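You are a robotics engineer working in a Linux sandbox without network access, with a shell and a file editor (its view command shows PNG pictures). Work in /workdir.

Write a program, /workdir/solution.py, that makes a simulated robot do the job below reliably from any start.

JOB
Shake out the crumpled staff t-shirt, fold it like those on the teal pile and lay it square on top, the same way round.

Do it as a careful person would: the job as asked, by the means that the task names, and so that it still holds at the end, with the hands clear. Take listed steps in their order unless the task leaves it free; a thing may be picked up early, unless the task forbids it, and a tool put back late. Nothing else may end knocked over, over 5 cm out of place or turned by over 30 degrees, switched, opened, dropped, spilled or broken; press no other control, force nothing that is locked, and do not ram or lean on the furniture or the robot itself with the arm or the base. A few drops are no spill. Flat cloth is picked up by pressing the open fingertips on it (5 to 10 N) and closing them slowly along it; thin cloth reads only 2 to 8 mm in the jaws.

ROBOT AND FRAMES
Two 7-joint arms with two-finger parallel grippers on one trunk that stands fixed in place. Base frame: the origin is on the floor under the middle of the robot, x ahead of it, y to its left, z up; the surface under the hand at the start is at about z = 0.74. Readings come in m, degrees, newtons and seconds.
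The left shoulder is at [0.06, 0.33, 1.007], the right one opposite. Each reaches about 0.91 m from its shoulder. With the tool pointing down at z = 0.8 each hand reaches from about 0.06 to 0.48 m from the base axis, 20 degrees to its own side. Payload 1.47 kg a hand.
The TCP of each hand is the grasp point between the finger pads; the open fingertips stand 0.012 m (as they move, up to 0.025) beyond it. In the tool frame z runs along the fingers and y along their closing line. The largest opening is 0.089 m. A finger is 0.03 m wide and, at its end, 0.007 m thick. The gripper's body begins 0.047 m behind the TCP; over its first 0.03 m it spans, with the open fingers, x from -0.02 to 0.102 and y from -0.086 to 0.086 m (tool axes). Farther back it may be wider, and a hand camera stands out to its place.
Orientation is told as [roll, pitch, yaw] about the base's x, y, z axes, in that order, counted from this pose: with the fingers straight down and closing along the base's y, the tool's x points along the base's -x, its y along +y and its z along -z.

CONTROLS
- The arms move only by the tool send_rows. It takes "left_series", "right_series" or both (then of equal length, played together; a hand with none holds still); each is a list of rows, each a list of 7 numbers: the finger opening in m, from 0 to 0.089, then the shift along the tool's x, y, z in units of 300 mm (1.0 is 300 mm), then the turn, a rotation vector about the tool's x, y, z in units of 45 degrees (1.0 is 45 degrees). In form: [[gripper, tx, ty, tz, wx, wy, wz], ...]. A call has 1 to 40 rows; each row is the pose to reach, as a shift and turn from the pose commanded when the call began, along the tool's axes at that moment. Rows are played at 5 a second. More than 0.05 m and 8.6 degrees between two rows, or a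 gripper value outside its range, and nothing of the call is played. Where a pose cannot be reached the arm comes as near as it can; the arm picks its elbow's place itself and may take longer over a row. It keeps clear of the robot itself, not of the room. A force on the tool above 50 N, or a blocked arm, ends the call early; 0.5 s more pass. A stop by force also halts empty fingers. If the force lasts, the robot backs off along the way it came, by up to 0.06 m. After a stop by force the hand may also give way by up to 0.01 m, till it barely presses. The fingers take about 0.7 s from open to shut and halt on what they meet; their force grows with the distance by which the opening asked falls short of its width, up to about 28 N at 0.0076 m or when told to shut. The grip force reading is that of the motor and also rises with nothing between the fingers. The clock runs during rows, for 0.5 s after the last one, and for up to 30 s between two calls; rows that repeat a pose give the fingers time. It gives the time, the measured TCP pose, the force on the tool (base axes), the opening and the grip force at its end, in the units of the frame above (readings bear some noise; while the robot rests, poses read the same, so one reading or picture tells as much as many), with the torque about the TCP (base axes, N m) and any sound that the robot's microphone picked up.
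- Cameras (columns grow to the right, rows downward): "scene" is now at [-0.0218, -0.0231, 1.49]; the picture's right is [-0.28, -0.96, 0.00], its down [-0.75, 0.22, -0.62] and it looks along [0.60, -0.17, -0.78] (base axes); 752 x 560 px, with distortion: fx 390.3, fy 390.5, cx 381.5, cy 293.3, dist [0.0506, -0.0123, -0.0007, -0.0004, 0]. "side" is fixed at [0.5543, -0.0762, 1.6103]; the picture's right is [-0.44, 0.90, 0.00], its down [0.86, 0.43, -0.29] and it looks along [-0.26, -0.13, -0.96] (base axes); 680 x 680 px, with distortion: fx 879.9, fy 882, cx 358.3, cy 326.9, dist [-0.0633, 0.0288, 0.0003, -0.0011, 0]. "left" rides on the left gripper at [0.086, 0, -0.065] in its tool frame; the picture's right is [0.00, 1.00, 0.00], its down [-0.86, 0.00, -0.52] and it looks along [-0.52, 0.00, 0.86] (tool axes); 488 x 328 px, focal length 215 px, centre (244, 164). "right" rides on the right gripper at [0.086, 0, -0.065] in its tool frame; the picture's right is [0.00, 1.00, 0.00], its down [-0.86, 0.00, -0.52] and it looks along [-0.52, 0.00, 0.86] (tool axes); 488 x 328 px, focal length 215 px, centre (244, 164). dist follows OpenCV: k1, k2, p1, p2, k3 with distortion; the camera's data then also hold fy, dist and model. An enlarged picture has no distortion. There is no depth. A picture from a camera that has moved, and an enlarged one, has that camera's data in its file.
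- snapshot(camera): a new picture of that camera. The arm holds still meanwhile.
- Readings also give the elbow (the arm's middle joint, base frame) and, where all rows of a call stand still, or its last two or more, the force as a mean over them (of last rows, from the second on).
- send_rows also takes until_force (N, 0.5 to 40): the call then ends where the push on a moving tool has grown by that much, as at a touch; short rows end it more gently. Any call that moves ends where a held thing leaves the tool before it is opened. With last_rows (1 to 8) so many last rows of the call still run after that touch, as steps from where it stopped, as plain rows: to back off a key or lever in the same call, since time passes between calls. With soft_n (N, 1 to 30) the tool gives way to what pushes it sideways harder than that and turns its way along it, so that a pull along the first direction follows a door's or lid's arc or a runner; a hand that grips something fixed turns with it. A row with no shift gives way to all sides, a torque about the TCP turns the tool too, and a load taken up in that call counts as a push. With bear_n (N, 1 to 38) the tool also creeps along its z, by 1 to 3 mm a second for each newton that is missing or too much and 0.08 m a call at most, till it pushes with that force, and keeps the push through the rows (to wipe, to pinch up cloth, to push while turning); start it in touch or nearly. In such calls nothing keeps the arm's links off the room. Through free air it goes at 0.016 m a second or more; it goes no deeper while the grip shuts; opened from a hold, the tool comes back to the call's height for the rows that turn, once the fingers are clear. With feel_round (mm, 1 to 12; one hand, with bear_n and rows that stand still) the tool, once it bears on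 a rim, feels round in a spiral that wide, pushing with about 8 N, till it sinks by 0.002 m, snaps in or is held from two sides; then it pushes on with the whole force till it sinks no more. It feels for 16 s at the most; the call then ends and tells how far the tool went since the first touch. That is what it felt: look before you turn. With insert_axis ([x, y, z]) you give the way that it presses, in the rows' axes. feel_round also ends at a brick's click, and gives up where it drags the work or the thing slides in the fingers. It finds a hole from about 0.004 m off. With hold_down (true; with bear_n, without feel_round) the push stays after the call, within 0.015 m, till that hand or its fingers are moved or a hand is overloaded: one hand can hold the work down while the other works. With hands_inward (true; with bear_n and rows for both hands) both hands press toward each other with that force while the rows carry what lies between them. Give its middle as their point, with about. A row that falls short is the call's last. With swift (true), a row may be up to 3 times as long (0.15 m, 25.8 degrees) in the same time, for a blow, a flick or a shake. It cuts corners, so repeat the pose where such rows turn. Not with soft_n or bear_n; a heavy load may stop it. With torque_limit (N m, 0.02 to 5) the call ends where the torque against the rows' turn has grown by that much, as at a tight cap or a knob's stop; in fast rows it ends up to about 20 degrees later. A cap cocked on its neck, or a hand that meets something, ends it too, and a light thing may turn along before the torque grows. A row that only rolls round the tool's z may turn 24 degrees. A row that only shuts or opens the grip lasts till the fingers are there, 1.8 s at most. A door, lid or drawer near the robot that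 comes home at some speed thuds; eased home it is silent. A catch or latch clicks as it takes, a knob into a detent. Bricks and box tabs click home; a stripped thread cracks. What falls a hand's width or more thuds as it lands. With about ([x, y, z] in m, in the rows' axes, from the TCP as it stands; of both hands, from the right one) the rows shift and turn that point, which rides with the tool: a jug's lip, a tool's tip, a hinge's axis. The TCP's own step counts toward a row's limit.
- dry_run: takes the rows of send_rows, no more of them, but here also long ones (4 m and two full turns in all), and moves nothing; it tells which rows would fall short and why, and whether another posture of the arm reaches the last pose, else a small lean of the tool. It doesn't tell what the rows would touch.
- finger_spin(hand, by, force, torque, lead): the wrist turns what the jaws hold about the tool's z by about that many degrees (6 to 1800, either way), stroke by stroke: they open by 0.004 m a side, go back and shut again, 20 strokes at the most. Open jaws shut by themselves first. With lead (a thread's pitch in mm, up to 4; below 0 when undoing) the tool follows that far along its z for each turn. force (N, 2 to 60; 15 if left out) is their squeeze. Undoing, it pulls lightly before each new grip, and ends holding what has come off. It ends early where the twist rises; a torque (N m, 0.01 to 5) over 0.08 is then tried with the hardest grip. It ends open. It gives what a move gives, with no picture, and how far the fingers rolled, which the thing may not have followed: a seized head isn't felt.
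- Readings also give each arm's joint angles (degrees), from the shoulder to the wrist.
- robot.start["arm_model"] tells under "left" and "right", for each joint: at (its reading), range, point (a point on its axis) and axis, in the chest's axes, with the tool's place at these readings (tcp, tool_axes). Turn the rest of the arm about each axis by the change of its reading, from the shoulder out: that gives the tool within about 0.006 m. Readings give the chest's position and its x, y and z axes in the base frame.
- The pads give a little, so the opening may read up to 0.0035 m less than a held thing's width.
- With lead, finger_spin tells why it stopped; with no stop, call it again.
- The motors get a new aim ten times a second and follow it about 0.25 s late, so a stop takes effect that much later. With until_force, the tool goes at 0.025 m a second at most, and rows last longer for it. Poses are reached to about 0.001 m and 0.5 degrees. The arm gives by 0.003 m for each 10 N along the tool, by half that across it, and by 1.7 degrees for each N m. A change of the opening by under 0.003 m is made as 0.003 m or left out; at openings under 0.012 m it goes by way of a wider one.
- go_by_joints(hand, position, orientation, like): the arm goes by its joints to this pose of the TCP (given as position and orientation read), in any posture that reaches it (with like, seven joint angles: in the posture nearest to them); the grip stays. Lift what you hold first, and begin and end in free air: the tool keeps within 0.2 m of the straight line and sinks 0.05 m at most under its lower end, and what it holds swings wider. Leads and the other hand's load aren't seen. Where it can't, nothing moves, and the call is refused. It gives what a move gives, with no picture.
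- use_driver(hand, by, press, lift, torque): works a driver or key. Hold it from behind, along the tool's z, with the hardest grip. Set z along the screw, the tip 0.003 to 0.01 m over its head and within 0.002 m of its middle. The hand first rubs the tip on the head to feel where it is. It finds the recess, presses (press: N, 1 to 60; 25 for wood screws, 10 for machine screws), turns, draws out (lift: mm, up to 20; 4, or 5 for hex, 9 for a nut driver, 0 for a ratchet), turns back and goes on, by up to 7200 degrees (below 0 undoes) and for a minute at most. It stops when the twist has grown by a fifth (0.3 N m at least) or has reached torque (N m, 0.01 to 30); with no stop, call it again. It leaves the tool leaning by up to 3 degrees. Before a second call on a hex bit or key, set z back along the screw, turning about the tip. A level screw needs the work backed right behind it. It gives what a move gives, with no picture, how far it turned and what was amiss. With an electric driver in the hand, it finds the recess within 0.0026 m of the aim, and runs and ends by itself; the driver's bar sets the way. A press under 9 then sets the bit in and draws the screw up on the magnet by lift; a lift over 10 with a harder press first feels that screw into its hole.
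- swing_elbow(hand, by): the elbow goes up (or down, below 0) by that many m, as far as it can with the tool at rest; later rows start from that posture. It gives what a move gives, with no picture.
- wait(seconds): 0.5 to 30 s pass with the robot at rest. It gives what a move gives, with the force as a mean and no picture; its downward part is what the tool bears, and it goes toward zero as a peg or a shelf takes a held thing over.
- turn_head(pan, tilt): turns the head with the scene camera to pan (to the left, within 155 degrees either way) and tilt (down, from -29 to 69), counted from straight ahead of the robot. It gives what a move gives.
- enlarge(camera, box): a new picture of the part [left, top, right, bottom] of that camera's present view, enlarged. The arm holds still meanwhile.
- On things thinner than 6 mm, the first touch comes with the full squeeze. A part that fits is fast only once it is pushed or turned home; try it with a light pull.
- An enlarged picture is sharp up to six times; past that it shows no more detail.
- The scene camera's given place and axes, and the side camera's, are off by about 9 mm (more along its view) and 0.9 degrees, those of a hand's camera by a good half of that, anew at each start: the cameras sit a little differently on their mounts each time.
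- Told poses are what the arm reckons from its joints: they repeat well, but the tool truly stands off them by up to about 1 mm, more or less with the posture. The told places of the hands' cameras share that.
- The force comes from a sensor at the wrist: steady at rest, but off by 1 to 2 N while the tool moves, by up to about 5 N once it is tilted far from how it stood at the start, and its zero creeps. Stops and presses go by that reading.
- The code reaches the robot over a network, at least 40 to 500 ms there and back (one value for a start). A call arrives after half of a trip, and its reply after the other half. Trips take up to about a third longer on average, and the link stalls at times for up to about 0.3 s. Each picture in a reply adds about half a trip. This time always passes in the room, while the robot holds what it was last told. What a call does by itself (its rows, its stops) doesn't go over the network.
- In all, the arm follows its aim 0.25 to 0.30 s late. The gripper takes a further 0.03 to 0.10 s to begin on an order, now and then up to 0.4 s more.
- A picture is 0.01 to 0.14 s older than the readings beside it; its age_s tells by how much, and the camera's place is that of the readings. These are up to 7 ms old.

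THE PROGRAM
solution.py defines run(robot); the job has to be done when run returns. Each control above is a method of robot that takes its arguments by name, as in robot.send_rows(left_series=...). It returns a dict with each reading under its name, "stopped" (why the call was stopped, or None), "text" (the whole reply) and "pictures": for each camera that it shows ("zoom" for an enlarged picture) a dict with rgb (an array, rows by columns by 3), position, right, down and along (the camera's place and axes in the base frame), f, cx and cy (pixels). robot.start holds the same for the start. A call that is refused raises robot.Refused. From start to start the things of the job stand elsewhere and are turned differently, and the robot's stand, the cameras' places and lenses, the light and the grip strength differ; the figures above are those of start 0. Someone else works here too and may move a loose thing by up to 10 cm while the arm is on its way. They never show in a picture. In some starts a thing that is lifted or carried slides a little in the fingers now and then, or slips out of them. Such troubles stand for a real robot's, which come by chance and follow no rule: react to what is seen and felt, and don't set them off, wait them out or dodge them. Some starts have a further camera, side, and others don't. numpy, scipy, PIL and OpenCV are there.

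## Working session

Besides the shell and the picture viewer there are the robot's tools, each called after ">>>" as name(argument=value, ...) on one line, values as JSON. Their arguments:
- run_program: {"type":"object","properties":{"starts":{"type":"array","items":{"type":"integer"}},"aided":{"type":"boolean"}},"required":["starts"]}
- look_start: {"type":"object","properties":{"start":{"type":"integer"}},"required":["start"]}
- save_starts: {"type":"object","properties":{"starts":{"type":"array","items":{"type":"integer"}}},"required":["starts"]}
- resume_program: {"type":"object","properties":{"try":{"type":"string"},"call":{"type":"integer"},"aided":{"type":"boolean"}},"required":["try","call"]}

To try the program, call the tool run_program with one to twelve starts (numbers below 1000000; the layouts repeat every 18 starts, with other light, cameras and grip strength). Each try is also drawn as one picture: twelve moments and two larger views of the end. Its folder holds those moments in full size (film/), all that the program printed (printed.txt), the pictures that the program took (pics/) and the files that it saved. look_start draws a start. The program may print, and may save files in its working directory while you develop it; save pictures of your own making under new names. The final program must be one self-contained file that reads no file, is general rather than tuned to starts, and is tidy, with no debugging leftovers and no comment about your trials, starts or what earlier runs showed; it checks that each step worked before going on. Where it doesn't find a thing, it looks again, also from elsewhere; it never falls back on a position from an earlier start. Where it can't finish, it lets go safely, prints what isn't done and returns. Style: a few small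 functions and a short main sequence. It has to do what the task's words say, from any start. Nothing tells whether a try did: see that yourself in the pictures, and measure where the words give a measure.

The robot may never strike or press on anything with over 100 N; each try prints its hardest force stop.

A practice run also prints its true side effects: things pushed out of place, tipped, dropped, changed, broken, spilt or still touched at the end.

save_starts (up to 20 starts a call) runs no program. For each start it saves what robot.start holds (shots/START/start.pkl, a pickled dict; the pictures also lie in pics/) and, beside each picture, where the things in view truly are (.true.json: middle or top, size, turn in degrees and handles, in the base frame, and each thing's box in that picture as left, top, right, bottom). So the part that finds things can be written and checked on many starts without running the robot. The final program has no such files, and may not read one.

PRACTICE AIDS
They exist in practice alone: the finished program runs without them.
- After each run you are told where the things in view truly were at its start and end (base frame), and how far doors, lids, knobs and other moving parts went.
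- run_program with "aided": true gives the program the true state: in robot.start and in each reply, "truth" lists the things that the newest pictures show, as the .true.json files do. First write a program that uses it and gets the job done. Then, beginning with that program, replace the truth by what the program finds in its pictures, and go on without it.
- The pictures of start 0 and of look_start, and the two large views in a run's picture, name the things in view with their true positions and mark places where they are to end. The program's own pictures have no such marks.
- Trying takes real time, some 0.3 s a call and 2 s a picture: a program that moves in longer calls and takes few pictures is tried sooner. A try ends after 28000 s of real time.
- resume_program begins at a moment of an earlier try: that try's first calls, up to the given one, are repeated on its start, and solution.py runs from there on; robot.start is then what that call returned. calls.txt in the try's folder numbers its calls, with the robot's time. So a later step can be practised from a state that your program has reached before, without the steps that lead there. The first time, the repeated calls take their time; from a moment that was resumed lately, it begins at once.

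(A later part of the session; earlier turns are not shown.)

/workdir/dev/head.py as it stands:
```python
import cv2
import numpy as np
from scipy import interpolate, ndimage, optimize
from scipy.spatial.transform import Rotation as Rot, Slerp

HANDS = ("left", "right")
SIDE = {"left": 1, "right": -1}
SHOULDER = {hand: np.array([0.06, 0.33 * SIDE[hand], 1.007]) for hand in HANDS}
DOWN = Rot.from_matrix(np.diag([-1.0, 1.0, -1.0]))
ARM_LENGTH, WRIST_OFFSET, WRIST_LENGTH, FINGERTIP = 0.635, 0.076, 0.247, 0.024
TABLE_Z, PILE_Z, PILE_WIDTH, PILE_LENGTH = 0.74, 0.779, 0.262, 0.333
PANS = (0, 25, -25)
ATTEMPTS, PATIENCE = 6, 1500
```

```bash
cd /workdir; cat dev/rig.py dev/dbg.py dev/e17.py
```

```text
# ---------------------------------------------------------------- moving
class Setback(Exception):
    """A step did not work; a hold may say where to take the shirt next."""

    def __init__(self, reason, hold=None):
        super().__init__(reason)
        self.hold = hold


class Lost(Exception):
    """The shirt is out of the robot's reach."""


def bearing(hand, point):
    return heading(np.asarray(point)[:2] - SHOULDER[hand][:2])


def lean_for(hand, tip, fingers=(0, 0, -1)):
    """Least outward lean of the fingers with which the arm reaches a fingertip point, and how far it then falls short."""
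    leans = Rot.from_rotvec(np.outer(np.radians(np.arange(0, 130, 0.25)), [*unit(bearing(hand, tip) - 90), 0]))
    z = leans.apply(fingers)
    to_shoulder = SHOULDER[hand] - (tip - (WRIST_LENGTH + FINGERTIP) * z)
    along = (to_shoulder * z).sum(1)
    stretch = np.hypot(along, np.linalg.norm(to_shoulder - along[:, None] * z, axis=1) - WRIST_OFFSET)
    limit = max(np.interp(tip[2], [0.8, 1.1], [ARM_LENGTH, ARM_LENGTH - 0.045]), stretch.min() + 0.012)
    best = np.argmax(stretch <= limit)
    return leans[best], stretch[best] - ARM_LENGTH


def lean_aside(hand, point, forward=0):
    """Least sideways lean of the fingers with which the arm reaches a point on the table."""
    for aside in np.arange(0, 46, 3) * np.sign(point[1] - SHOULDER[hand][1]):
        fingers = Rot.from_rotvec([aside, -forward, 0], degrees=True).apply([0, 0, -1])
        if lean_for(hand, np.r_[point, TABLE_Z], fingers)[0].magnitude() < 0.02:
            break
    return aside


def tool_pose(hand, state):
    axes = Rot.from_rotvec([state[6], -state[5], 0], degrees=True) * Rot.from_euler("z", state[3], degrees=True) * DOWN
    axes = lean_for(hand, state[:3], axes.apply([0, 0, 1]))[0] * axes
    return state[:3] - axes.apply([0, 0, FINGERTIP]), axes


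class Rig:
    """The robot, steered by a state (fingertip x, y, z, yaw, opening, lean to x, lean to y) for each hand."""

    def __init__(self, robot):
        self.robot, self.reading = robot, robot.start
        self.state, self.pan, self.camera_error = {}, None, np.zeros(6)

    def call(self, name, **arguments):
        try:
            reply = getattr(self.robot, name)(**arguments)
        except self.robot.Refused as reason:
            raise Setback(f"the robot refused {name}: {reason}") from None
        if "left_position" in reply:
            self.reading = reply
        return reply

    def pose(self, hand):
        turn = Rot.from_euler("xyz", self.reading[hand + "_orientation"], degrees=True)
        return np.array(self.reading[hand + "_position"]), turn * DOWN

    def tip(self, hand):
        tcp, axes = self.pose(hand)
        return tcp + axes.apply([0, 0, FINGERTIP])

    def span(self):
        return np.linalg.norm(self.tip("left") - self.tip("right"))

    def holds(self, hand):
        return self.state[hand][4] == 0 and self.reading[hand + "_opening"] >= 0.001

    def play(self, paths, **options):
        """Send absolute poses (tcp, axes, opening); True if a touch that was asked for ended them."""
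        for first in range(0, len(next(iter(paths.values()))), 40):
            series = {}
            for hand, path in paths.items():
                origin, axes = self.pose(hand)
                series[hand + "_series"] = [
                    [float(opening), *(axes.inv().apply(tcp - origin) / 0.3).tolist(),
                     *((axes.inv() * turn).as_rotvec() / (np.pi / 4)).tolist()]
                    for tcp, turn, opening in path[first:first + 40]]
            stopped = self.call("send_rows", **series, **options)["stopped"]
            for hand, path in paths.items():
                goal, _, opening = path[first:first + 40][-1]
                if opening == 0 and self.reading[hand + "_opening"] < 0.001:
                    stopped = f"the {hand} hand holds no cloth"
                elif not stopped and "bear_n" not in options and np.linalg.norm(self.pose(hand)[0] - goal) > 0.025:
                    stopped = f"the {hand} hand fell short"
            if stopped:
                for hand in paths:
                    self.state[hand][:3] = self.tip(hand)
                if "until_force" not in options or "as was asked" not in stopped:
                    raise Setback(stopped)
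                return True
        return False

    def move(self, ways, step=0.046, hold=0, **options):
        """Go through waypoints in straight lines, the hands in step. None or a short waypoint keeps a value."""
        paths = {hand: [(*self.pose(hand), self.state[hand][4])] for hand in ways}
        for leg, length in enumerate(np.broadcast_to(step, max(map(len, ways.values())))):
            ends = {}
            for hand, way in ways.items():
                goal = list(way[min(leg, len(way) - 1)]) + [None] * 7
                ends[hand] = np.array([old if new is None else new for old, new in zip(self.state[hand], goal)])
            rows = self.rows_between(ends, {hand: path[-1] for hand, path in paths.items()}, length, options.get("swift"))
            for hand in ways:
                paths[hand] += rows[hand]
            self.state.update(ends)
        return self.play({hand: path[1:] + path[-1:] * hold for hand, path in paths.items()}, **options)

    def rows_between(self, ends, firsts, step, swift):
        """Poses from the present states to the ends, spaced evenly within the limits of a row."""
        share = np.linspace(0, 1, 41)
        curves, effort = {}, np.full(40, 1e-6)
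        for hand, end in ends.items():
            states = np.linspace(self.state[hand], end, 41)
            poses = [firsts[hand][:2]] + [tool_pose(hand, state) for state in states[1:]]
            tcps, turns = np.array([p[0] for p in poses]), Rot.concatenate([p[1] for p in poses])
            curves[hand] = interpolate.interp1d(share, np.c_[tcps, states[:, 4]], axis=0), Slerp(share, turns)
            effort = np.max([effort, np.linalg.norm(np.diff(tcps, axis=0), axis=1) / step,
                             (turns[:-1].inv() * turns[1:]).magnitude() / np.radians(23 if swift else 7.8)], 0)
        total = np.r_[0, np.cumsum(effort)]
        at = np.interp(np.linspace(0, total[-1], int(np.ceil(total[-1])) + 1)[1:], total, share)
        return {hand: [(line(t)[:3], turn(t), np.clip(line(t)[3], 0, 0.089)) for t in at]
                for hand, (line, turn) in curves.items()}

    def grip(self, hands, openings, sweep=None, **options):
        """Work the fingers; with sweep, each hand moves along it so that one finger stays in place."""
        paths, each = {}, openings
        for hand in hands:
            openings = each[hand] if isinstance(each, dict) else each
            (tcp, axes), shift = self.pose(hand), np.r_[sweep[hand], 0] if sweep else 0
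            paths[hand] = [(tcp + shift * (openings[0] - opening) / 2, axes, opening) for opening in openings]
            self.state[hand][4] = openings[-1]
        self.play(paths, **options)
        for hand in hands:
            self.state[hand][:3] = self.tip(hand)

    def by_joints(self, hand, position, orientation, yaw):
        """Go to a pose in the posture with the elbow upright."""
        side, turn = SIDE[hand], bearing(hand, position)
        self.call("go_by_joints", hand=hand, position=position, orientation=orientation,
                  like=[-side * turn, -33, 0, 125, 0, 90, side * (yaw - 180 - turn)])

    def home(self):
        for hand, side in SIDE.items():
            self.state[hand] = np.array([0.35, 0.45 * side, 1.1 - FINGERTIP, 180, 0.089, 0, 0])
            try:
                self.by_joints(hand, [0.35, 0.45 * side, 1.1], [0, 0, 180], 180)
            except Setback:
                self.move({hand: [()]})

    def untwist(self, hands):
        """Bring an arm that has wound itself up back to its usual posture, if need be from nearer its shoulder."""
        for hand in hands:
            if abs(self.reading[hand + "_joint angles"][2]) < 20:
                continue
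            state, pose = self.state[hand], (self.reading[hand + "_position"], self.reading[hand + "_orientation"])
            for last in (False, True):
                try:
                    self.by_joints(hand, *pose, state[3])
                    self.state[hand] = state
                    break
                except Setback as reason:
                    log("untwist refused", hand, reason, self.reading[hand + "_joint angles"])
                    back = (*(SHOULDER[hand][:2] + 0.34 * unit(bearing(hand, state))), 1.05, None, None, 0, 0)
                    self.move({hand: [state if last else back]})

    def park(self, hands=HANDS):
        """Draw the hands up and aside, out of the camera's view."""
        rests = {hand: (0.22, 0.6 * SIDE[hand], 1.08, 180 + 30 * SIDE[hand], 0.05, 0, 0) for hand in hands}
        ways = {hand: [(None, None, max(self.state[hand][2], 0.88)), (max(self.state[hand][0], 0.35), None, max(self.state[hand][2], 0.92)), rest]
                for hand, rest in rests.items() if np.linalg.norm(self.tip(hand) - rest[:3]) > 0.03}
        if ways:
            self.move(ways)
            self.untwist(ways)

    def look(self, pan=0):
        if pan != self.pan:
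            self.call("turn_head", pan=pan, tilt=56)
            self.pan = pan
        return corrected(self.call("snapshot", camera="scene")["pictures"]["scene"], self.camera_error)

    def zoom(self, pic, point, half_width):
        u, v = project(pic, point)
        box = [int(u - half_width), int(v - 0.75 * half_width), int(u + half_width), int(v + 0.75 * half_width)]
        return corrected(self.call("enlarge", camera="scene", box=box)["pictures"]["zoom"], self.camera_error)

# ---- development logging
import time, pickle, traceback
LOG=open('log.txt','w')
def log(*a): print(*[np.round(x,3).tolist() if isinstance(x,(np.ndarray,float)) else x for x in a],file=LOG,flush=True)
_call=Rig.call; _T=[time.time(),0]
LIMIT=[1e9]
class TimeUp(Exception): pass
def _dcall(s,name,**kw):
    if name=='snapshot' and s.reading['clock']>LIMIT[0]:
        LIMIT[0]=1e9; raise TimeUp()
    r=_call(s,name,**kw); _T[1]+=1; q=s.reading
    log(_T[1],name,q.get('clock'),'r%.0f'%(time.time()-_T[0]),*[f"| {h[0]} {np.round(s.tip(h),3).tolist()} F{q[h+'_force']} o{q[h+'_opening']}" for h in HANDS],(r.get('stopped') or '')[:90],'J',[int(x) for h in HANDS for x in q[h+'_joint angles'][:3]]); _T[0]=time.time()
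    for l in r['text'].split('\n'):
        if 'short' in l or 'reach' in l: log('   !!',l,q['left_joint angles'],q['right_joint angles'])
    if r.get('truth'): s.truth=r['truth']
    if name=='snapshot' and r.get('truth'):
        for S in r['truth']:
            if 'staff' in S['name']: log('   TRUE',S['own_corners'],S['neck'],S['lies_open'],S['top_z'],'C',S['corners'],S['centre'])
            else: log('   OTHER',S['name'],S['centre'],S.get('yaw'))
    return r
Rig.call=_dcall
def keep(tag,pic):
    log('KEEP',tag); d=dict(pic); d['rgb']=cv2.imencode('.png',np.ascontiguousarray(pic['rgb']))[1]; pickle.dump(d,open(f'k{_T[1]:03d}_{tag}.pkl','wb')); return pic
HEAPS={(0.521, -0.181): 0, (0.449, 0.064): 1, (0.503, -0.037): 2, (0.511, -0.049): 3, (0.467, 0.002): 4, (0.495, 0.028): 5, (0.416, 0.263): 6, (0.506, -0.197): 7, (0.634, -0.169): 8, (0.536, -0.155): 9, (0.464, 0.168): 10, (0.472, -0.066): 11, (0.654, -0.165): 12, (0.557, -0.032): 13, (0.562, -0.162): 14, (0.597, -0.154): 15, (0.493, 0.122): 16, (0.632, -0.175): 17}
def layout(robot):
    c=[x for x in robot.start['truth'] if 'staff' in x['name']][0]['centre'][:2]
    return min(HEAPS.items(),key=lambda kv:np.hypot(*np.subtract(kv[0],c)))[1]
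def run(robot):
    g=Rig(robot); k=layout(robot); L=[0,1,2,3,5,6,8,10,12,13,4,17]; i=L.index(k)
    P=dict(skew=(0.038,0.05)[i%2],shake=i//2%2,mid=0.369,u=0.146,end=0.119,dv=0.012,d=0.265,turn=-0.265,force=[None]*9+['forced'])
    log(k,P)
    try:
        g.home(); calibrate(g); g.park()
        sc=Scene(g); LIMIT[0]=720
        fault=do_job(g,sc,P); wind_up(g,sc); log('END',fault)
        keep('ez',g.zoom(g.look(),[*sc.pile[:2],PILE_Z],115))
    except Exception as e:
        log(traceback.format_exc()); print('EXC',repr(e)[:150]); keep('exc',g.look())
```

```bash
cd /workdir; sed -n 1,420p dev/steps.py
```

```text
# ---------------------------------------------------------------- steps
def calibrate(rig):
    """Find how the head camera sits on its mount by looking at the fingertips."""
    pic = rig.look()
    sightings = []
    for x, y in ((0.34, 0.2), (0.58, 0.2)):
        rig.move({hand: [(x, y * side, 0.93, 180 + 25 * side, 0.089)] for hand, side in SIDE.items()})
        for hand in HANDS:
            tcp, axes = rig.pose(hand)
            zoom = rig.zoom(pic, rig.tip(hand), 60)
            offset, contrast = finger_offset(zoom, tcp, axes.as_matrix(), rig.reading[hand + "_opening"])
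            log("cal", offset, contrast)
            if contrast > 0.15:
                sightings.append((zoom, rig.tip(hand), project(zoom, rig.tip(hand)) + offset))
    error, miss = camera_error(sightings)
    log("camera", error, miss, len(sightings))
    if abs(error).max() < 0.06:
        rig.camera_error = error


class Scene:
    """The table's edges and the pile; home is where the pile belongs while it is pushed aside."""

    def __init__(self, rig):
        self.home = None
        for pic in map(rig.look, PANS):
            found = blobs(tint(top_view(keep("scene", pic), PILE_Z)) > 0.06, 0.01)[:2]
            if len(found) == 2:
                break
        else:
            raise Setback("the shirt and the pile are not both in view")
        pile, heap = sorted((places(mask).mean(0) for mask in found), key=lambda middle: middle[1])
        self.pile, _ = pile_top(pic, np.r_[pile, 180])
        self.near, self.far, self.left = table_edges(pic, heap)
        log("scene", self.pile, [0, 0], self.near, self.far, self.left)

    @property
    def right(self):
        """Where the free part of the table ends at the pile."""
        return self.pile[1] + PILE_WIDTH / 2 + 0.01

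    @property
    def work(self):
        """A place for the pile that both hands reach."""
        return np.array([np.clip(self.pile[0], 0.45, 0.56), np.interp(self.pile[0], [0.41, 0.61], [-0.18, -0.25])])

    def find_pile(self, pic):
        """Follow the pile if it shows plainly; tells whether it does."""
        frame, length = pile_top(pic, self.pile)
        plain = -0.08 < length - PILE_LENGTH < 0.015 and abs(frame[2] - self.pile[2]) < 15
        log("pile" if plain else "nopile", frame, length)
        if plain:
            self.pile = frame
        return plain

    def shirt(self, rig, tag, z=TABLE_Z + 0.004):
        """A top view, and in it the shirt on the free part of the table."""
        for pic in map(rig.look, PANS):
            if rig.pan == 0:
                self.find_pile(pic)
            view = top_view(keep(tag, pic), z)
            free = ((MAP_Y > self.right + 0.005) | (MAP_X > self.pile[0] + 0.26)) & (MAP_Y < self.left + 0.1)
            for mask in blobs((tint(view) > 0.06) & free, 0.005):
                return view, mask
        raise Setback("the shirt is not in view")


def pair(x, y, z, span, yaws=(180, 180), lean=0):
    """Waypoints for both hands, a span apart across the table."""
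    return {hand: (x, y + SIDE[hand] * span / 2, z, yaw, None, lean, 0) for hand, yaw in zip(HANDS, yaws)}


def together(rig, *pairs, **options):
    return rig.move({hand: [both[hand] for both in pairs] for hand in HANDS}, **options)


def let_go(rig, hands=HANDS, opening=0.06):
    rig.grip(hands, [opening])
    rig.park(hands)


def pinch(rig, spots, z=TABLE_Z + 0.012, sweep=None, run_up=0):
    """Press the open fingers on the cloth and close them; spots: for each hand (point, yaw, opening, lean to x, lean to y)."""
    ahead = max(0.36 - min(spot[0][0] for spot in spots.values()), -run_up)
    rig.move({hand: [(x + ahead, y, z + 0.12, *rest)] for hand, ((x, y), *rest) in spots.items()})
    rig.untwist(spots)
    rig.move({hand: [(x - run_up, y, z + 0.04), (None, None, z)] + [(), (x, y)] * bool(run_up) for hand, ((x, y), *_) in spots.items()},
             step=0.02 if run_up else 0.046)
    shares = np.array([1] * 4 + [0.66, 0.33, 0] if sweep is None else [1] * 4 + list(np.linspace(1, 0, 7)) + [0, 0])
    rig.grip(spots, {hand: shares * spot[2] for hand, spot in spots.items()}, sweep, bear_n=7)


def pointed(radius, *shunned):
    """Rates the points of the cloth by how far they stick out from where a disc fits in."""
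    def rate(mask):
        out = ndimage.distance_transform_edt(ndimage.distance_transform_edt(mask) * CELL <= radius)[mask] * CELL - radius
        return out - sum(np.linalg.norm(places(mask) - point, axis=1) < 0.22 for point in shunned)
    return rate


def farthest(*weighted):
    """Rates the points of the cloth by their distances from some (weight, point) pairs."""
    return lambda mask: sum(weight * np.linalg.norm(places(mask) - point[:2], axis=1) for weight, point in weighted)


# A hold tells for each hand how to rate the points of the cloth that it might take.
ANY_TIP = {"left": pointed(0.04)}
BOTH_SLEEVES = {hand: farthest((1, np.array([0, -10 * side]))) for hand, side in SIDE.items()}
LEFT_SLEEVE, OTHER_SLEEVE = ({"left": BOTH_SLEEVES[hand]} for hand in HANDS)


def tip_spot(scene, hand, mask, rate, depth):
    """Where and how to pinch just inside the best tip within reach. A tool that has to lean closes across its lean."""
    points = places(mask)
    on_top = (points[:, 0] > scene.near) & (points[:, 1] < scene.left)
    tip = points[np.argmax(rate(mask) - 10 * ~on_top - 5 * (np.linalg.norm(points - SHOULDER[hand][:2], axis=1) > 0.9))]
    inward = heading((points - tip)[on_top & (np.linalg.norm(points - tip, axis=1) < 0.05)].sum(0))
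    point = tip + depth * unit(inward)
    outward, lean = bearing(hand, point), 30 * (point[0] > scene.far - 0.15)
    upright = not lean and lean_for(hand, np.r_[point, TABLE_Z])[0].magnitude() < 0.03
    turn = (inward + 90 - outward) % 180 - 90 if upright else 0
    return point, 180 + outward + turn, 0.05 if hand == "left" else 0.038, *(lean * unit(outward))


def grasp(rig, find_spots, **how):
    """Pinch where a fresh look says; after a miss, let go, look again and pinch farther in."""
    for deeper in (0, 0.008, 0.02):
        spots = find_spots(deeper)
        try:
            return pinch(rig, spots, **how)
        except Setback as reason:
            log("missed", reason)
            let_go(rig, list(spots))
    raise Setback("the fingers get no hold on the shirt")


def take(rig, scene, hold):
    def find_spots(deeper):
        _, mask = scene.shirt(rig, "take")
        return {hand: tip_spot(scene, hand, mask, rate, 0.02 + deeper) for hand, rate in hold.items()}
    grasp(rig, find_spots)


def draw_out(rig, scene):
    """Hang the shirt from the left hand, lay it out as a rope and take its other end."""
    high = np.array([max(scene.near + 0.15, 0.42), scene.right + 0.17, 1.53])
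    while lean_for("left", high)[1] > -0.01:
        high[1] += 0.01
    x, y, z = high
    rig.move({"left": [(None, None, max(rig.state["left"][2], 0.95)), (x, y + 0.2, 1.3, 180, None, 0, 0), high]})
    rig.move({"left": [(x, y + 0.02, z - 0.07), high] * 2}, step=0.08, swift=True, hold=3)
    rig.move({"left": [(x, y + 0.1, z - 0.07), (x, y + 0.68, 0.9)]})
    take(rig, scene, {"right": farthest((1, rig.tip("left")))})


def shake_out(rig, scene):
    """Stretch the shirt between the hands, shake it, draw it away onto the table and let go; gives where they held it."""
    x, z = max(scene.near + 0.18, 0.42), TABLE_Z + 0.6
    y = min(np.clip(0.2, scene.right + 0.35, scene.right + 0.43), scene.left - 0.27)
    span = min(rig.span() - 0.02, 0.7)
    rig.move({hand: [(None, None, 0.9), pair(x, y, z, span)[hand]] for hand in HANDS})
    together(rig, pair(x, y, z, 0.82), until_force=3.5)
    span = rig.span() - 0.015
    log("span", span)
    together(rig, *[pair(x + dx, y, z + dx / 2, span - 0.02) for dx in (0.06, -0.06) * 2 + (0,)], step=0.14, swift=True)
    end = max(scene.near + 0.45, 0.8)
    start = max(end - 0.58, 0.26)
    together(rig, pair(start, y, z, span), hold=4)
    together(rig, pair(start + 0.14, y, TABLE_Z + 0.47, span), pair(end - 0.04, y, TABLE_Z + 0.06, span, lean=30),
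             pair(end, y, TABLE_Z + 0.018, span, lean=30))
    held = {hand: rig.tip(hand)[:2] for hand in HANDS}
    let_go(rig)
    return held


def body_frame(mask):
    """Frame of a shirt that lies with its hem toward the robot, how well the outline fits, and how far the sides lie open."""
    frame, gap = fit_part(mask, 0.695, V > 0.485, range(150, 211, 3))
    seam = min(0.11 + run_of(~mask, on_table(frame, (u, 0.585)), frame[2] + 180) for u in (0.256, -0.256))
    log("hem", frame, gap, seam)
    return frame, gap, seam


def next_hold(view, mask, held, shortcut):
    """The hold to try next. Laid by a sleeve and the opposite hem corner, the shirt shows its other sleeve as a point."""
    rate = pointed(0.07, *held.values())
    tip = places(mask)[np.argmax(rate(mask))]
    keeping, changing = sorted(HANDS, key=lambda hand: -np.linalg.norm(tip - held[hand]))
    log("next", rate(mask).max(), np.linalg.norm(tip - held[keeping]), keeping, print_cells(view, mask)[0].sum())
    if rate(mask).max() < 0.012:
        return ANY_TIP
    if shortcut and 0.58 < np.linalg.norm(tip - held[keeping]) < 0.7 and print_cells(view, mask)[0].sum() < 200:
        return {keeping: farthest((1, held[changing]), (-0.5, held[keeping])), changing: rate}
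    return {"left": rate}


def spread(rig, scene, hold):
    """Shake the shirt out, changing holds till it was held by both sleeves and lies flat."""
    for _ in range(8):
        take(rig, scene, hold)
        if "right" not in hold:
            draw_out(rig, scene)
        held = shake_out(rig, scene)
        view, mask = scene.shirt(rig, "lay")
        _, gap, seam = body_frame(mask)
        if gap < 0.008 and seam > 0.367:
            return
        if gap < 0.012 and seam > 0.33:
            hold = LEFT_SLEEVE if hold is BOTH_SLEEVES else BOTH_SLEEVES
        else:
            hold = next_hold(view, mask, held, "right" not in hold)
    raise Setback("the shirt does not come to lie flat")


def fold_in_half(rig, scene, P):
    """Lift the shirt by its side seams at half length and lay it down doubled, the collar far and on top."""
    def find_spots(deeper):
        _, mask = scene.shirt(rig, "flat")
        frame, gap, _ = body_frame(mask)
        if gap > 0.01:
            raise Setback("the shirt no longer lies flat")
        middle, ways = on_table(frame, (0, P["mid"])), {hand: frame[2] - 90 * side for hand, side in SIDE.items()}
        log("sides", [run_of(mask, middle, way) for way in ways.values()])
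        return {hand: (middle + (min(run_of(mask, middle, way), 0.245) - 0.02 - deeper) * unit(way), 2 * frame[2] - way,
                       0.04 + deeper / 2, 0, 0) for hand, way in ways.items()}
    grasp(rig, find_spots, z=TABLE_Z + 0.007, run_up=0.03)
    span, fold, aim = rig.span() + 0.004, max(scene.near + 0.015, 0.26), min(scene.work[1] + 0.44, scene.left - 0.25)
    start = min(fold + 0.52, 0.855, scene.far - 0.11)

    def at(x, height, slack=0):
        return pair(x, aim, TABLE_Z + height, span - slack, (270, 90))
    together(rig, {hand: (None, None, TABLE_Z + 0.1) for hand in HANDS}, at(0.62, 0.45))
    together(rig, *[at(0.62 + dx, 0.45 + dx / 2, 0.01) for dx in (0.04, -0.04, 0)], step=0.1, swift=True, hold=3)
    together(rig, at(start - 0.03, 0.41), at(start, 0.39), step=[0.035, 0.015], hold=6)
    together(rig, at(start - 0.18, 0.277), at(fold + 0.06, 0.055), at(fold + 0.012, 0.015), step=[0.095, 0.046, 0.03], swift=True)
    let_go(rig, opening=0.04)


def half_frame(rig, scene, tag):
    """The doubled shirt, and its frame with the origin on the print."""
    view, mask = scene.shirt(rig, tag, TABLE_Z + 0.006)
    frame = print_frame(view, mask)
    if frame is None:
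        log("printed", print_cells(view, mask)[0].sum())
        raise Setback("the doubled shirt does not show its front", BOTH_SLEEVES if print_cells(view, mask)[0].sum() > 30 else OTHER_SLEEVE)
    fold, facing = side_of(mask, frame[:2], 180, 0.15)
    tips = np.array([run_of(mask, on_table(frame, (u, 0)), facing + 180) for u in (-0.076, 0.076)])
    log("print", fold, tips, frame[2] - facing)
    if abs(tips - 0.188).max() > 0.02 or abs(fold - 0.18) > 0.018 or abs(frame[2] - facing) > 6:
        raise Setback("the doubled shirt does not lie flat and even", BOTH_SLEEVES)
    return mask, np.r_[frame[:2], facing]


def slide_pile(rig, scene, goal):
    """Push the pile sideways with the right hand's open fingers."""
    way = goal - scene.pile[:2]
    side = np.sign(way[1])
    way[0] = np.clip(way[0], -0.15 * abs(way[1]), 0.15 * abs(way[1]))
    step = way / abs(way[1])
    touch = scene.pile[:2] + (0.012, 0) - (PILE_WIDTH / 2 + 0.025) * step

    def at(point, height=0):
        aside = lean_aside("right", point)
        return *point, TABLE_Z - 0.007 + 0.0003 * abs(aside) + height, 180 - 90 * side, 0.089, 0, aside
    rig.move({"right": [at(touch - 0.03 * step, 0.16)]})
    rig.untwist(["right"])
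    rig.move({"right": [at(touch - 0.03 * step, 0.075)]})
    if not rig.move({"right": [at(touch - 0.03 * step)]}, until_force=10):
        rig.move({"right": [at(touch + share * way) for share in (0.3, 0.6, 1)]}, step=0.025)
        rig.move({"right": [at(touch + way - 0.02 * step, height) for height in (0.003, 0.16)]})
        scene.pile[:2] += way
    rig.park(["right"])


def fetch_pile(rig, scene):
    """Bring the pile beside the doubled shirt, where both hands reach it."""
    half_frame(rig, scene, "half")
    scene.home = scene.pile[:2].copy()
    for _ in range(3):
        if abs(scene.pile[1] - scene.work[1]) > 0.02:
            slide_pile(rig, scene, scene.work)
        if scene.find_pile(rig.look()) and abs(scene.pile[1] - scene.work[1]) < 0.03:
            return
    raise Setback("the pile does not come beside the shirt")


def return_pile(rig, scene):
    """Push the fetched pile back to where it stood."""
    for _ in range(3):
        try:
            slide_pile(rig, scene, scene.home)
        except Setback:
            rig.park(["right"])
        for mask in blobs(tint(top_view(keep("end", rig.look()), TABLE_Z)) > 0.06, 0.03):
            middle = places(mask).mean(0)
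            if np.linalg.norm(middle - scene.pile[:2]) < 0.2:
                scene.pile[1] = middle[1] + side_of(mask, middle, 90, 0.08)[0] - PILE_WIDTH / 2
        log("returned", scene.pile[:2] - scene.home)
        if abs(scene.pile[1] - scene.home[1]) < 0.03:
            scene.home = None
            return
    raise Setback("the pile is not back in its place")


def take_side_line(rig, scene, P):
    """Pinch both layers at two points of the line along which the right side is to be folded under; gives its near end."""
    for deeper in (0, 0.004, 0.008):
        mask, frame = half_frame(rig, scene, "pushed")
        line = np.r_[on_table(frame, (P["u"], run_of(mask, on_table(frame, (P["u"], 0)), frame[2]))), frame[2] - 180]
        points = {"left": on_table(line, (0, 0.011 + deeper)), "right": on_table(line, (0, P["d"] - deeper))}
        log("line", frame, line[:2], points["right"], 0)
        try:
            thin = HANDS
            for openings in ({"left": 0.05, "right": 0.06}, {"left": 0.055, "right": 0.07}, {"left": 0.06, "right": 0.08}):
                pinch(rig, {hand: (points[hand], frame[2], openings[hand], 0, 0) for hand in thin}, TABLE_Z + 0.016)
                log("grips", *[rig.reading[hand + "_opening"] * 1000 for hand in HANDS])
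                thin = [hand for hand in HANDS if rig.reading[hand + "_opening"] < 0.003]
                if not thin:
                    return line
                rig.grip(thin, [0.05])
        except Setback as reason:
            log("missed", reason)
        let_go(rig)
    raise Setback("the fingers get no hold on the doubled shirt")


def fold_sides(rig, scene, line, P):
    """Hang the doubled shirt from that line and drape it on the pile so that both sides come to lie under the middle."""
    inset, reach = (in_frame(line, rig.tip(hand)[:2])[1] for hand in HANDS)
    v, span = PILE_LENGTH / 2 - inset + P["dv"], reach - inset + 0.002
    rig.move({hand: [(None, None, TABLE_Z + 0.06)] for hand in HANDS}, step=0.025)

    def at(u, height, left, right, lag=0, slack=0):
        return {"left": (*on_table(scene.pile, (u, v)), PILE_Z + height, scene.pile[2], None, 0, -left),
                "right": (*on_table(scene.pile, (u + lag, v - span + slack)), PILE_Z + height, scene.pile[2], None, 0, right)}
    u = in_frame(scene.pile, line[:2])[0]
    together(rig, at(u - 0.08, 0.25, 15, 30), at(u, 0.52, 30, 30))
    if P["shake"]:
        together(rig, *[at(u + du, 0.52 - du / 2, 30, 30, slack=0.005) for du in (0.04, -0.04) * 2], at(u, 0.52, 30, 30), step=0.1, swift=True, hold=3)
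    together(rig, at(0.085, 0.5, 55, 60), step=0.035, hold=3)
    together(rig, at(0.03, 0.395, 45, 48), at(P["turn"], 0.26, 20, 30, P["skew"]), at(-0.1, 0.235, 22, 30, P["skew"] / 2),
             at(P["end"] - 0.05, 0.07, 22, 33), at(P["end"], 0.02, 20, 33), step=0.025)
    rig.grip(HANDS, [0.03])
    leave_pile(rig, scene)


def leave_pile(rig, scene):
    rig.move({hand: [(None, None, PILE_Z + 0.1), (None, scene.pile[1] + 0.08 + 0.2 * SIDE[hand], 1.0)] for hand in HANDS})
    rig.park()


def flaw(rig, scene):
    """What is wrong with the shirt as it lies on the pile, if anything."""
    pic = keep("dz", rig.zoom(keep("done", rig.look()), [*scene.pile[:2], PILE_Z], 115))
    mask = blobs(tint(top_view(pic, PILE_Z + 0.016)) > 0.06, 0.01)[0]
    frame = print_frame(top_view(pic, PILE_Z + 0.021), mask)
    if frame is None:
        return "the shirt's front does not show on the pile"
    u, v = in_frame(scene.pile, places(mask)).T
    log("flaw", in_frame(scene.pile, frame[:2]), frame[2] - scene.pile[2], np.array([u.min(), u.max(), -v.max(), -v.min()]))
    if abs(u).max() > 0.158 or abs(v).max() > 0.208:
        return "the shirt sticks out over the pile"
    if abs(in_frame(scene.pile, frame[:2]) - (-0.003, -0.02)).max() > 0.018 or abs(frame[2] - scene.pile[2]) > 6:
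        return "the shirt does not lie square on the pile"


def put_down(rig, scene):
    """Lift the held shirt clear and lay it on the free part of the table; gives a hold on the end that hung lowest."""
    hand, other = HANDS if rig.holds("left") else HANDS[::-1]
    let_go(rig, [other])
    x, y = max(scene.near + 0.13, 0.38), min(scene.right + 0.28, 0.2)
    rig.move({hand: [(None, None, max(rig.state[hand][2], 1.0)), (x, y, 1.45, 180, None, 0, 0)]})
    rig.move({hand: [(x + 0.03, y, 1.38), (x, y, 1.45)] * 2}, step=0.08, swift=True, hold=3)
    rig.move({hand: [(min(x + 0.35, 0.73), y, TABLE_Z + 0.08)]})
    held = rig.tip(hand)
    let_go(rig, [hand])
    return {"left": farthest((1, held))}


def take_off_pile(rig, scene):
    """Pinch the shirt where it lies on the pile."""
    hand = "left" if scene.pile[1] > -0.3 else "right"
    for u, v in ((0, -0.168), (-0.1, -0.12), (0, 0), (0.08, 0.1)):
        try:
            return pinch(rig, {hand: (on_table(scene.pile, (u, v)), 180, 0.05, 0, 0)}, PILE_Z + 0.035)
        except Setback:
            let_go(rig, [hand])
    raise Lost("the shirt is neither on the table nor on the pile")


def clear_up(rig, scene, hold):
    """Get the shirt onto the free part of the table and the pile into its place; gives the hold to go on with."""
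    if not any(map(rig.holds, HANDS)):
        let_go(rig)
        try:
            scene.shirt(rig, "exc")
        except Setback:
            take_off_pile(rig, scene)
        else:
            if scene.home is None:
                return hold
            take(rig, scene, LEFT_SLEEVE)
    hold = put_down(rig, scene)
    if scene.home is not None:
        scene.find_pile(keep("cleared", rig.look()))
        return_pile(rig, scene)
    return hold


def do_job(rig, scene, P):
    """Fold the shirt onto the pile, beginning anew after a setback; gives what is still wrong, if anything."""
    hold, fault = ANY_TIP, None
    for _ in range(ATTEMPTS):
        try:
            if fault:
                hold = clear_up(rig, scene, hold)
            spread(rig, scene, hold)
            fold_in_half(rig, scene, P)
            fetch_pile(rig, scene)
```

```bash
cd /workdir; sed -n '421,$p' dev/steps.py
```

```text
            fold_sides(rig, scene, take_side_line(rig, scene, P), P)
            forced = P['force'].pop()
            hold, fault = ANY_TIP, flaw(rig, scene) or forced
        except Setback as reason:
            hold, fault = reason.hold or ANY_TIP, reason
        except Lost as reason:
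            return reason
        log("SETBACK" if fault else "GOOD", fault)
        if not fault or rig.reading["clock"] > PATIENCE:
            break
    return fault


def wind_up(rig, scene):
    """Lay down what is still held, draw the hands clear and put the pile back."""
    if any(map(rig.holds, HANDS)):
        put_down(rig, scene)
    let_go(rig)
    if scene.home is not None:
        return_pile(rig, scene)
```

```bash
cd /workdir; ls /tmp/w | head -50; cat /tmp/w/ds.py; echo ------; cat /tmp/w/ft.py; echo -----; cat dev/lays.py; cat dev/lib.py; ls runs | tail -15
```

```text
c.py
cal10.pkl
cal11.pkl
cal16.pkl
cal17.pkl
cal22.pkl
cal23.pkl
cal6.pkl
cal7.pkl
cal9.pkl
chk.py
ds.pkl
ds.py
e17n.py
fm.py
ft.py
hchk2.py
hem.py
k006_heap.pkl
k006_lay.pkl
k006_take.pkl
k007_lay.pkl
k007_take.pkl
k008_take.pkl
k011_rope.pkl
k012_heap.pkl
k012_rope.pkl
k013_exc.pkl
k013_take.pkl
k014_rope.pkl
k014_take.pkl
k016_take.pkl
k020_diag.pkl
k021_lay.pkl
k024_lay.pkl
k025_take.pkl
k026_diag.pkl
k026_hang.pkl
k027_lay.pkl
k028_take.pkl
k029_sleeves.pkl
k030_half.pkl
k030_lay.pkl
k031_take.pkl
k033_hang.pkl
k035_hang.pkl
k036_hang2.pkl
k036_lay.pkl
k038_lay.pkl
k039_camleft.pkl
exec(open('/workdir/dev/lib.py').read())
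D=[]
for d in sorted(glob.glob('/workdir/runs/01[2-9]_*')+glob.glob('/workdir/runs/02*_*')):
    if not glob.glob(d+'/log.txt'): continue
    L=open(d+'/log.txt').read().split('\n'); sc=[l for l in L if l.startswith('scene')]
    if not sc: continue
    pile=eval(re.findall(r'\[.*?\]',sc[0])[0])
    for f in sorted(glob.glob(d+'/k???_lay.pkl')):
        n=int(f.split('/')[-1][1:4]); i=[j for j,l in enumerate(L) if l.startswith(f'{n} snapshot')][0]
        T=re.findall(r'TRUE (\[\[.*?\]\]) (\[.*?\])',' '.join(L[i:i+4]))
        held=None
        for l in L[i::-1]:
            m=re.findall(r'\| ([lr]) (\[.*?\]) F(\[.*?\]) o([\d.]+)',l)
            if len(m)==2 and all(float(x[3])<0.02 for x in m): held={h:np.array(eval(x[1]))[:2] for h,x in zip(HANDS,m)}; break
        if not T or held is None: continue
        pic=kload(f); mask=blobs((tint(top_view(pic,0.744))>0.06)&(MAP_Y>pile[1]+0.15),0.005)[0]
        D.append(dict(name=d.split('/')[-1].replace('_start','/')+f':{n}',f=f,held=held,mask=mask,true=np.array(eval(T[0][0]))[:,:2],neck=np.array(eval(T[0][1]))[:2]))
pickle.dump(D,open('/tmp/w/ds.pkl','wb')); print(len(D))
N=['h1','h2','cD','cL']
for e in D:
    hs=[]
    for h in HANDS:
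        k=np.linalg.norm(e['true']-e['held'][h],axis=1); hs.append('+'.join(N[j] for j in np.flatnonzero(k<0.11)) or '?')
    if hs==['cL','cD']: continue
    P=places(e['mask']); line=np.r_[e['held']['left'],heading(e['held']['left']-e['held']['right'])+90]
    print(e['name'],hs,'span %.3f'%np.linalg.norm(e['held']['left']-e['held']['right']),'depth %.3f'%in_frame(line,P)[:,1].max(),'area %.3f'%(len(P)*CELL**2),[[round((np.linalg.norm(P-e['held'][h],axis=1)<r).sum()*CELL**2/r/r*2*57.3) for h in HANDS] for r in (0.25,0.35)])
------
exec(open('/workdir/dev/lib.py').read())
D=pickle.load(open('/tmp/w/ds.pkl','rb')); N=['h1','h2','cD','cL']
def pointed(mask,radius,avoid=()):
    inner=ndimage.distance_transform_edt(mask)*CELL>radius
    out=ndimage.distance_transform_edt(~inner)[mask]*CELL-radius
    points=places(mask)
    for p in avoid: out[np.linalg.norm(points-p,axis=1)<0.22]=0
    return points[np.argmax(out)],out.max()
ims=[]
for e in D:
    hs=[]
    for h in HANDS:
        k=np.linalg.norm(e['true']-e['held'][h],axis=1); hs.append('+'.join(N[j] for j in np.flatnonzero(k<0.11)) or '?')
    if hs==['cL','cD']: continue
    pic=kload(e['f']); v=top_view(pic,0.744); im=v.astype(np.uint8); dots(im,e['true'][:2],(255,0,0),4); dots(im,e['true'][2:3],(0,0,255),4); dots(im,e['true'][3:],(0,200,255),4)
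    t,o=pointed(e['mask'],0.07,e['held'].values()); dots(im,t,(255,255,255),6)
    mask=e['mask']; red, green = v[..., 0] / np.median(v[..., 0][mask]), tint(v)
    printed = ndimage.binary_erosion(mask, iterations=12) & (green < 0.5 * np.median(green[mask])) & (red > 1.5)
    ims.append(crop(im,(e['held']['left']+e['held']['right'])/2-(0.2,0),1.0,0.65,'%.3f  %.2f %.2f s%.2f p%d'%(o,*[np.linalg.norm(t-e['held'][h]) for h in HANDS],np.linalg.norm(e['held']['left']-e['held']['right']),printed.sum()),0.6))
sheet(ims,6)
-----
"""lays.py RUN starts: every take/lay picture with true corners (hem red, cuffs blue, neck yellow) and the pinch points that follow (white L, magenta R)"""
exec(open('/workdir/dev/lib.py').read())
run,starts=sys.argv[1],eval(sys.argv[2]); tags=(sys.argv[3] if len(sys.argv)>3 else 'take').split(','); k=float(sys.argv[4]) if len(sys.argv)>4 else 0.62; ims=[]
for s in starts:
    L=open(f'/workdir/runs/{run}_start{s}/log.txt').read().split('\n'); sc=[l for l in L if l.startswith('scene')][0]; py=eval(re.findall(r'\[.*?\]',sc)[0])
    for f in sorted(glob.glob(f'/workdir/runs/{run}_start{s}/k???_*.pkl')):
        n,tag=f.split('/')[-1][1:-4].split('_')
        if tag not in tags or (len(sys.argv)>5 and int(n)<min([int(g.split('/')[-1][1:4]) for g in glob.glob(f'/workdir/runs/{run}_start{s}/k???_done.pkl')])): continue
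        i=[j for j,l in enumerate(L) if l.startswith(f'{int(n)} snapshot')][0]; im=top_view(kload(f),0.744).astype(np.uint8)
        T=re.findall(r'TRUE (\[\[.*?\]\]) (\[.*?\])',' '.join(L[i:i+4]))
        if T:
            c=np.array(eval(T[0][0]))[:,:2]; dots(im,c[:1],(255,0,0),5); dots(im,c[1:2],(255,140,0),5); dots(im,c[2:3],(0,0,255),5); dots(im,c[3:],(0,200,255),5); dots(im,np.array(eval(T[0][1]))[:2],(255,255,0),5)
        if tag=='take':
            for l in L[i+1:i+16]:
                if 'snapshot' in l: break
                m=re.findall(r'\| ([lr]) (\[.*?\]) F(\[.*?\]) o([\d.]+)',l); hit=[x for x in m if eval(x[1])[2]<0.77 and float(x[3])<0.02]
                if hit:
                    for x in hit: dots(im,np.array(eval(x[1]))[:2],(255,255,255) if x[0]=='l' else (255,0,255),3)
                    break
        ims.append(crop(im,np.array([py[0]+0.13,py[1]+0.55]),1.1,0.8,f'{s} {int(n)} {tag}',k))
sheet(ims,int(1800/(550*k)))
import pickle,glob,re,time,json,sys
exec(open('/workdir/dev/head.py').read()+open('/workdir/dev/see.py').read())
def kload(f):
    d=pickle.load(open(f,'rb')); d['rgb']=cv2.imdecode(d['rgb'],1); return d
def kf(run,s,tag,i=-1): return kload(sorted(glob.glob(f'/workdir/runs/{run}_start{s}/k???_{tag}.pkl'))[i])
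PILE={0:(.475,-.574),1:(.425,-.424),2:(.475,-.524),3:(.475,-.474),4:(.425,-.424),5:(.425,-.424),6:(.425,-.224),7:(.475,-.574),8:(.575,-.574),9:(.525,-.524),10:(.425,-.324),11:(.425,-.524),12:(.625,-.624),13:(.525,-.474),16:(.425,-.324),17:(.575,-.574)}
def px(p): p=np.asarray(p); return np.stack([(p[...,1]-MAP_Y[0,0])/CELL,(p[...,0]-MAP_X[0,0])/CELL],-1)
def dots(im,P,c,r=1):
    for q in px(P).reshape(-1,2): cv2.circle(im,(int(round(q[0])),int(round(q[1]))),r,c,-1)
def crop(im,c,w=0.9,h=0.8,t='',k=1.0):
    q=px(c); W,H=int(w/CELL),int(h/CELL); o=cv2.getRectSubPix(im,(W,H),(float(q[0]),float(q[1])))[::-1,::-1,::-1].copy()
    if k!=1: o=cv2.resize(o,None,fx=k,fy=k,interpolation=cv2.INTER_AREA if k<1 else cv2.INTER_CUBIC)
    cv2.putText(o,t,(3,14),0,0.45,(0,255,255),1); return o
def sheet(ims,cols,out='/workdir/dev/m.png'):
    while len(ims)%cols: ims=ims+[np.zeros_like(ims[0])]
    cv2.imwrite(out,np.vstack([np.hstack(ims[i:i+cols]) for i in range(0,len(ims),cols)]))
019_start152
020_start152
021_start152
022_start162
022_start163
022_start164
022_start165
022_start166
022_start167
022_start168
022_start170
022_start172
022_start174
022_start175
022_start179
```

```bash
cd /tmp/w; python3 ds.py > ds.txt; head -1 ds.txt; grep -c . ds.txt; grep "^022" ds.txt; python3 ft.py; nproc
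```

```text
185
84
022/162:146 ['cD', 'cL'] span 0.563 depth 0.317 area 0.150 [[113, 77], [90, 67]]
022/162:169 ['h1', '?'] span 0.686 depth 0.320 area 0.202 [[89, 123], [81, 93]]
022/162:185 ['h2', '?'] span 0.602 depth 0.476 area 0.280 [[118, 116], [110, 107]]
022/162:208 ['h1', '?'] span 0.714 depth 0.325 area 0.201 [[79, 107], [73, 86]]
022/162:231 ['h2', 'cL'] span 0.736 depth 0.376 area 0.211 [[70, 97], [66, 84]]
022/163:131 ['?', 'cL'] span 0.559 depth 0.339 area 0.176 [[162, 60], [127, 57]]
022/164:139 ['h2', 'cL'] span 0.719 depth 0.354 area 0.219 [[76, 92], [75, 83]]
022/164:162 ['cD', 'cL'] span 0.647 depth 0.393 area 0.211 [[99, 59], [96, 60]]
022/164:185 ['h2', 'cL'] span 0.773 depth 0.372 area 0.219 [[55, 93], [55, 81]]
022/164:207 ['cD', 'h1+cL'] span 0.691 depth 0.300 area 0.147 [[52, 86], [49, 75]]
022/164:240 ['cD', 'h1'] span 0.765 depth 0.384 area 0.205 [[86, 54], [76, 52]]
022/165:130 ['h1', 'cD'] span 0.688 depth 0.345 area 0.201 [[78, 101], [72, 87]]
022/166:35 ['cL', 'h2'] span 0.788 depth 0.367 area 0.205 [[86, 45], [76, 45]]
022/166:146 ['h1+h2', '?'] span 0.581 depth 0.295 area 0.171 [[121, 107], [89, 90]]
022/166:169 ['cD', 'h1'] span 0.762 depth 0.392 area 0.202 [[79, 54], [72, 51]]
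022/166:202 ['cD', 'h1'] span 0.785 depth 0.381 area 0.208 [[93, 45], [79, 45]]
022/166:225 ['cL', 'h2'] span 0.749 depth 0.424 area 0.231 [[94, 67], [82, 62]]
022/167:35 ['cL', 'h2'] span 0.765 depth 0.363 area 0.196 [[64, 65], [64, 59]]
022/167:147 ['h2', 'cL'] span 0.737 depth 0.358 area 0.207 [[62, 83], [66, 75]]
022/167:169 ['cD', 'cL'] span 0.637 depth 0.392 area 0.207 [[100, 61], [97, 61]]
022/167:192 ['?', 'h1'] span 0.382 depth 0.341 area 0.123 [[118, 119], [95, 87]]
022/167:215 ['cD', 'h1'] span 0.743 depth 0.367 area 0.196 [[71, 63], [67, 60]]
022/168:130 ['h1', '?'] span 0.717 depth 0.280 area 0.163 [[72, 77], [67, 65]]
022/168:177 ['h2', '?'] span 0.551 depth 0.342 area 0.204 [[134, 120], [114, 102]]
022/168:191 ['h1', '?'] span 0.686 depth 0.376 area 0.215 [[106, 94], [95, 77]]
022/168:224 ['?', 'h1+h2'] span 0.649 depth 0.312 area 0.163 [[77, 107], [71, 82]]
022/168:238 ['?', '?'] span 0.670 depth 0.409 area 0.189 [[80, 85], [70, 78]]
022/170:136 ['?', 'cD'] span 0.638 depth 0.390 area 0.199 [[127, 60], [110, 56]]
022/170:158 ['h1', 'cD'] span 0.761 depth 0.361 area 0.207 [[61, 83], [60, 74]]
022/172:197 ['?', 'h1'] span 0.551 depth 0.351 area 0.216 [[162, 130], [115, 112]]
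022/172:220 ['h2', 'cL'] span 0.779 depth 0.339 area 0.211 [[68, 83], [62, 74]]
022/172:235 ['cD', 'cL'] span 0.682 depth 0.391 area 0.232 [[85, 68], [86, 73]]
022/172:249 ['cD', 'cL'] span 0.703 depth 0.439 area 0.243 [[67, 64], [72, 68]]
022/175:137 ['?', 'cD'] span 0.481 depth 0.400 area 0.158 [[144, 79], [121, 69]]
022/175:159 ['?', 'cL'] span 0.680 depth 0.404 area 0.205 [[76, 100], [66, 89]]
022/175:182 ['cD', 'h1'] span 0.758 depth 0.360 area 0.203 [[79, 65], [72, 61]]
022/175:197 ['cD', 'cL'] span 0.694 depth 0.439 area 0.249 [[67, 76], [74, 79]]
022/179:130 ['h2', 'cL'] span 0.615 depth 0.287 area 0.141 [[113, 55], [92, 51]]
022/179:153 ['h1', 'cD'] span 0.736 depth 0.368 area 0.207 [[52, 110], [51, 93]]
022/179:201 ['h1+cL', 'cD'] span 0.526 depth 0.320 area 0.135 [[99, 80], [83, 69]]
022/179:224 ['?', 'cD'] span 0.547 depth 0.377 area 0.191 [[134, 79], [113, 73]]
022/179:240 ['h1', 'cD'] span 0.699 depth 0.354 area 0.208 [[60, 105], [60, 91]]
2
```

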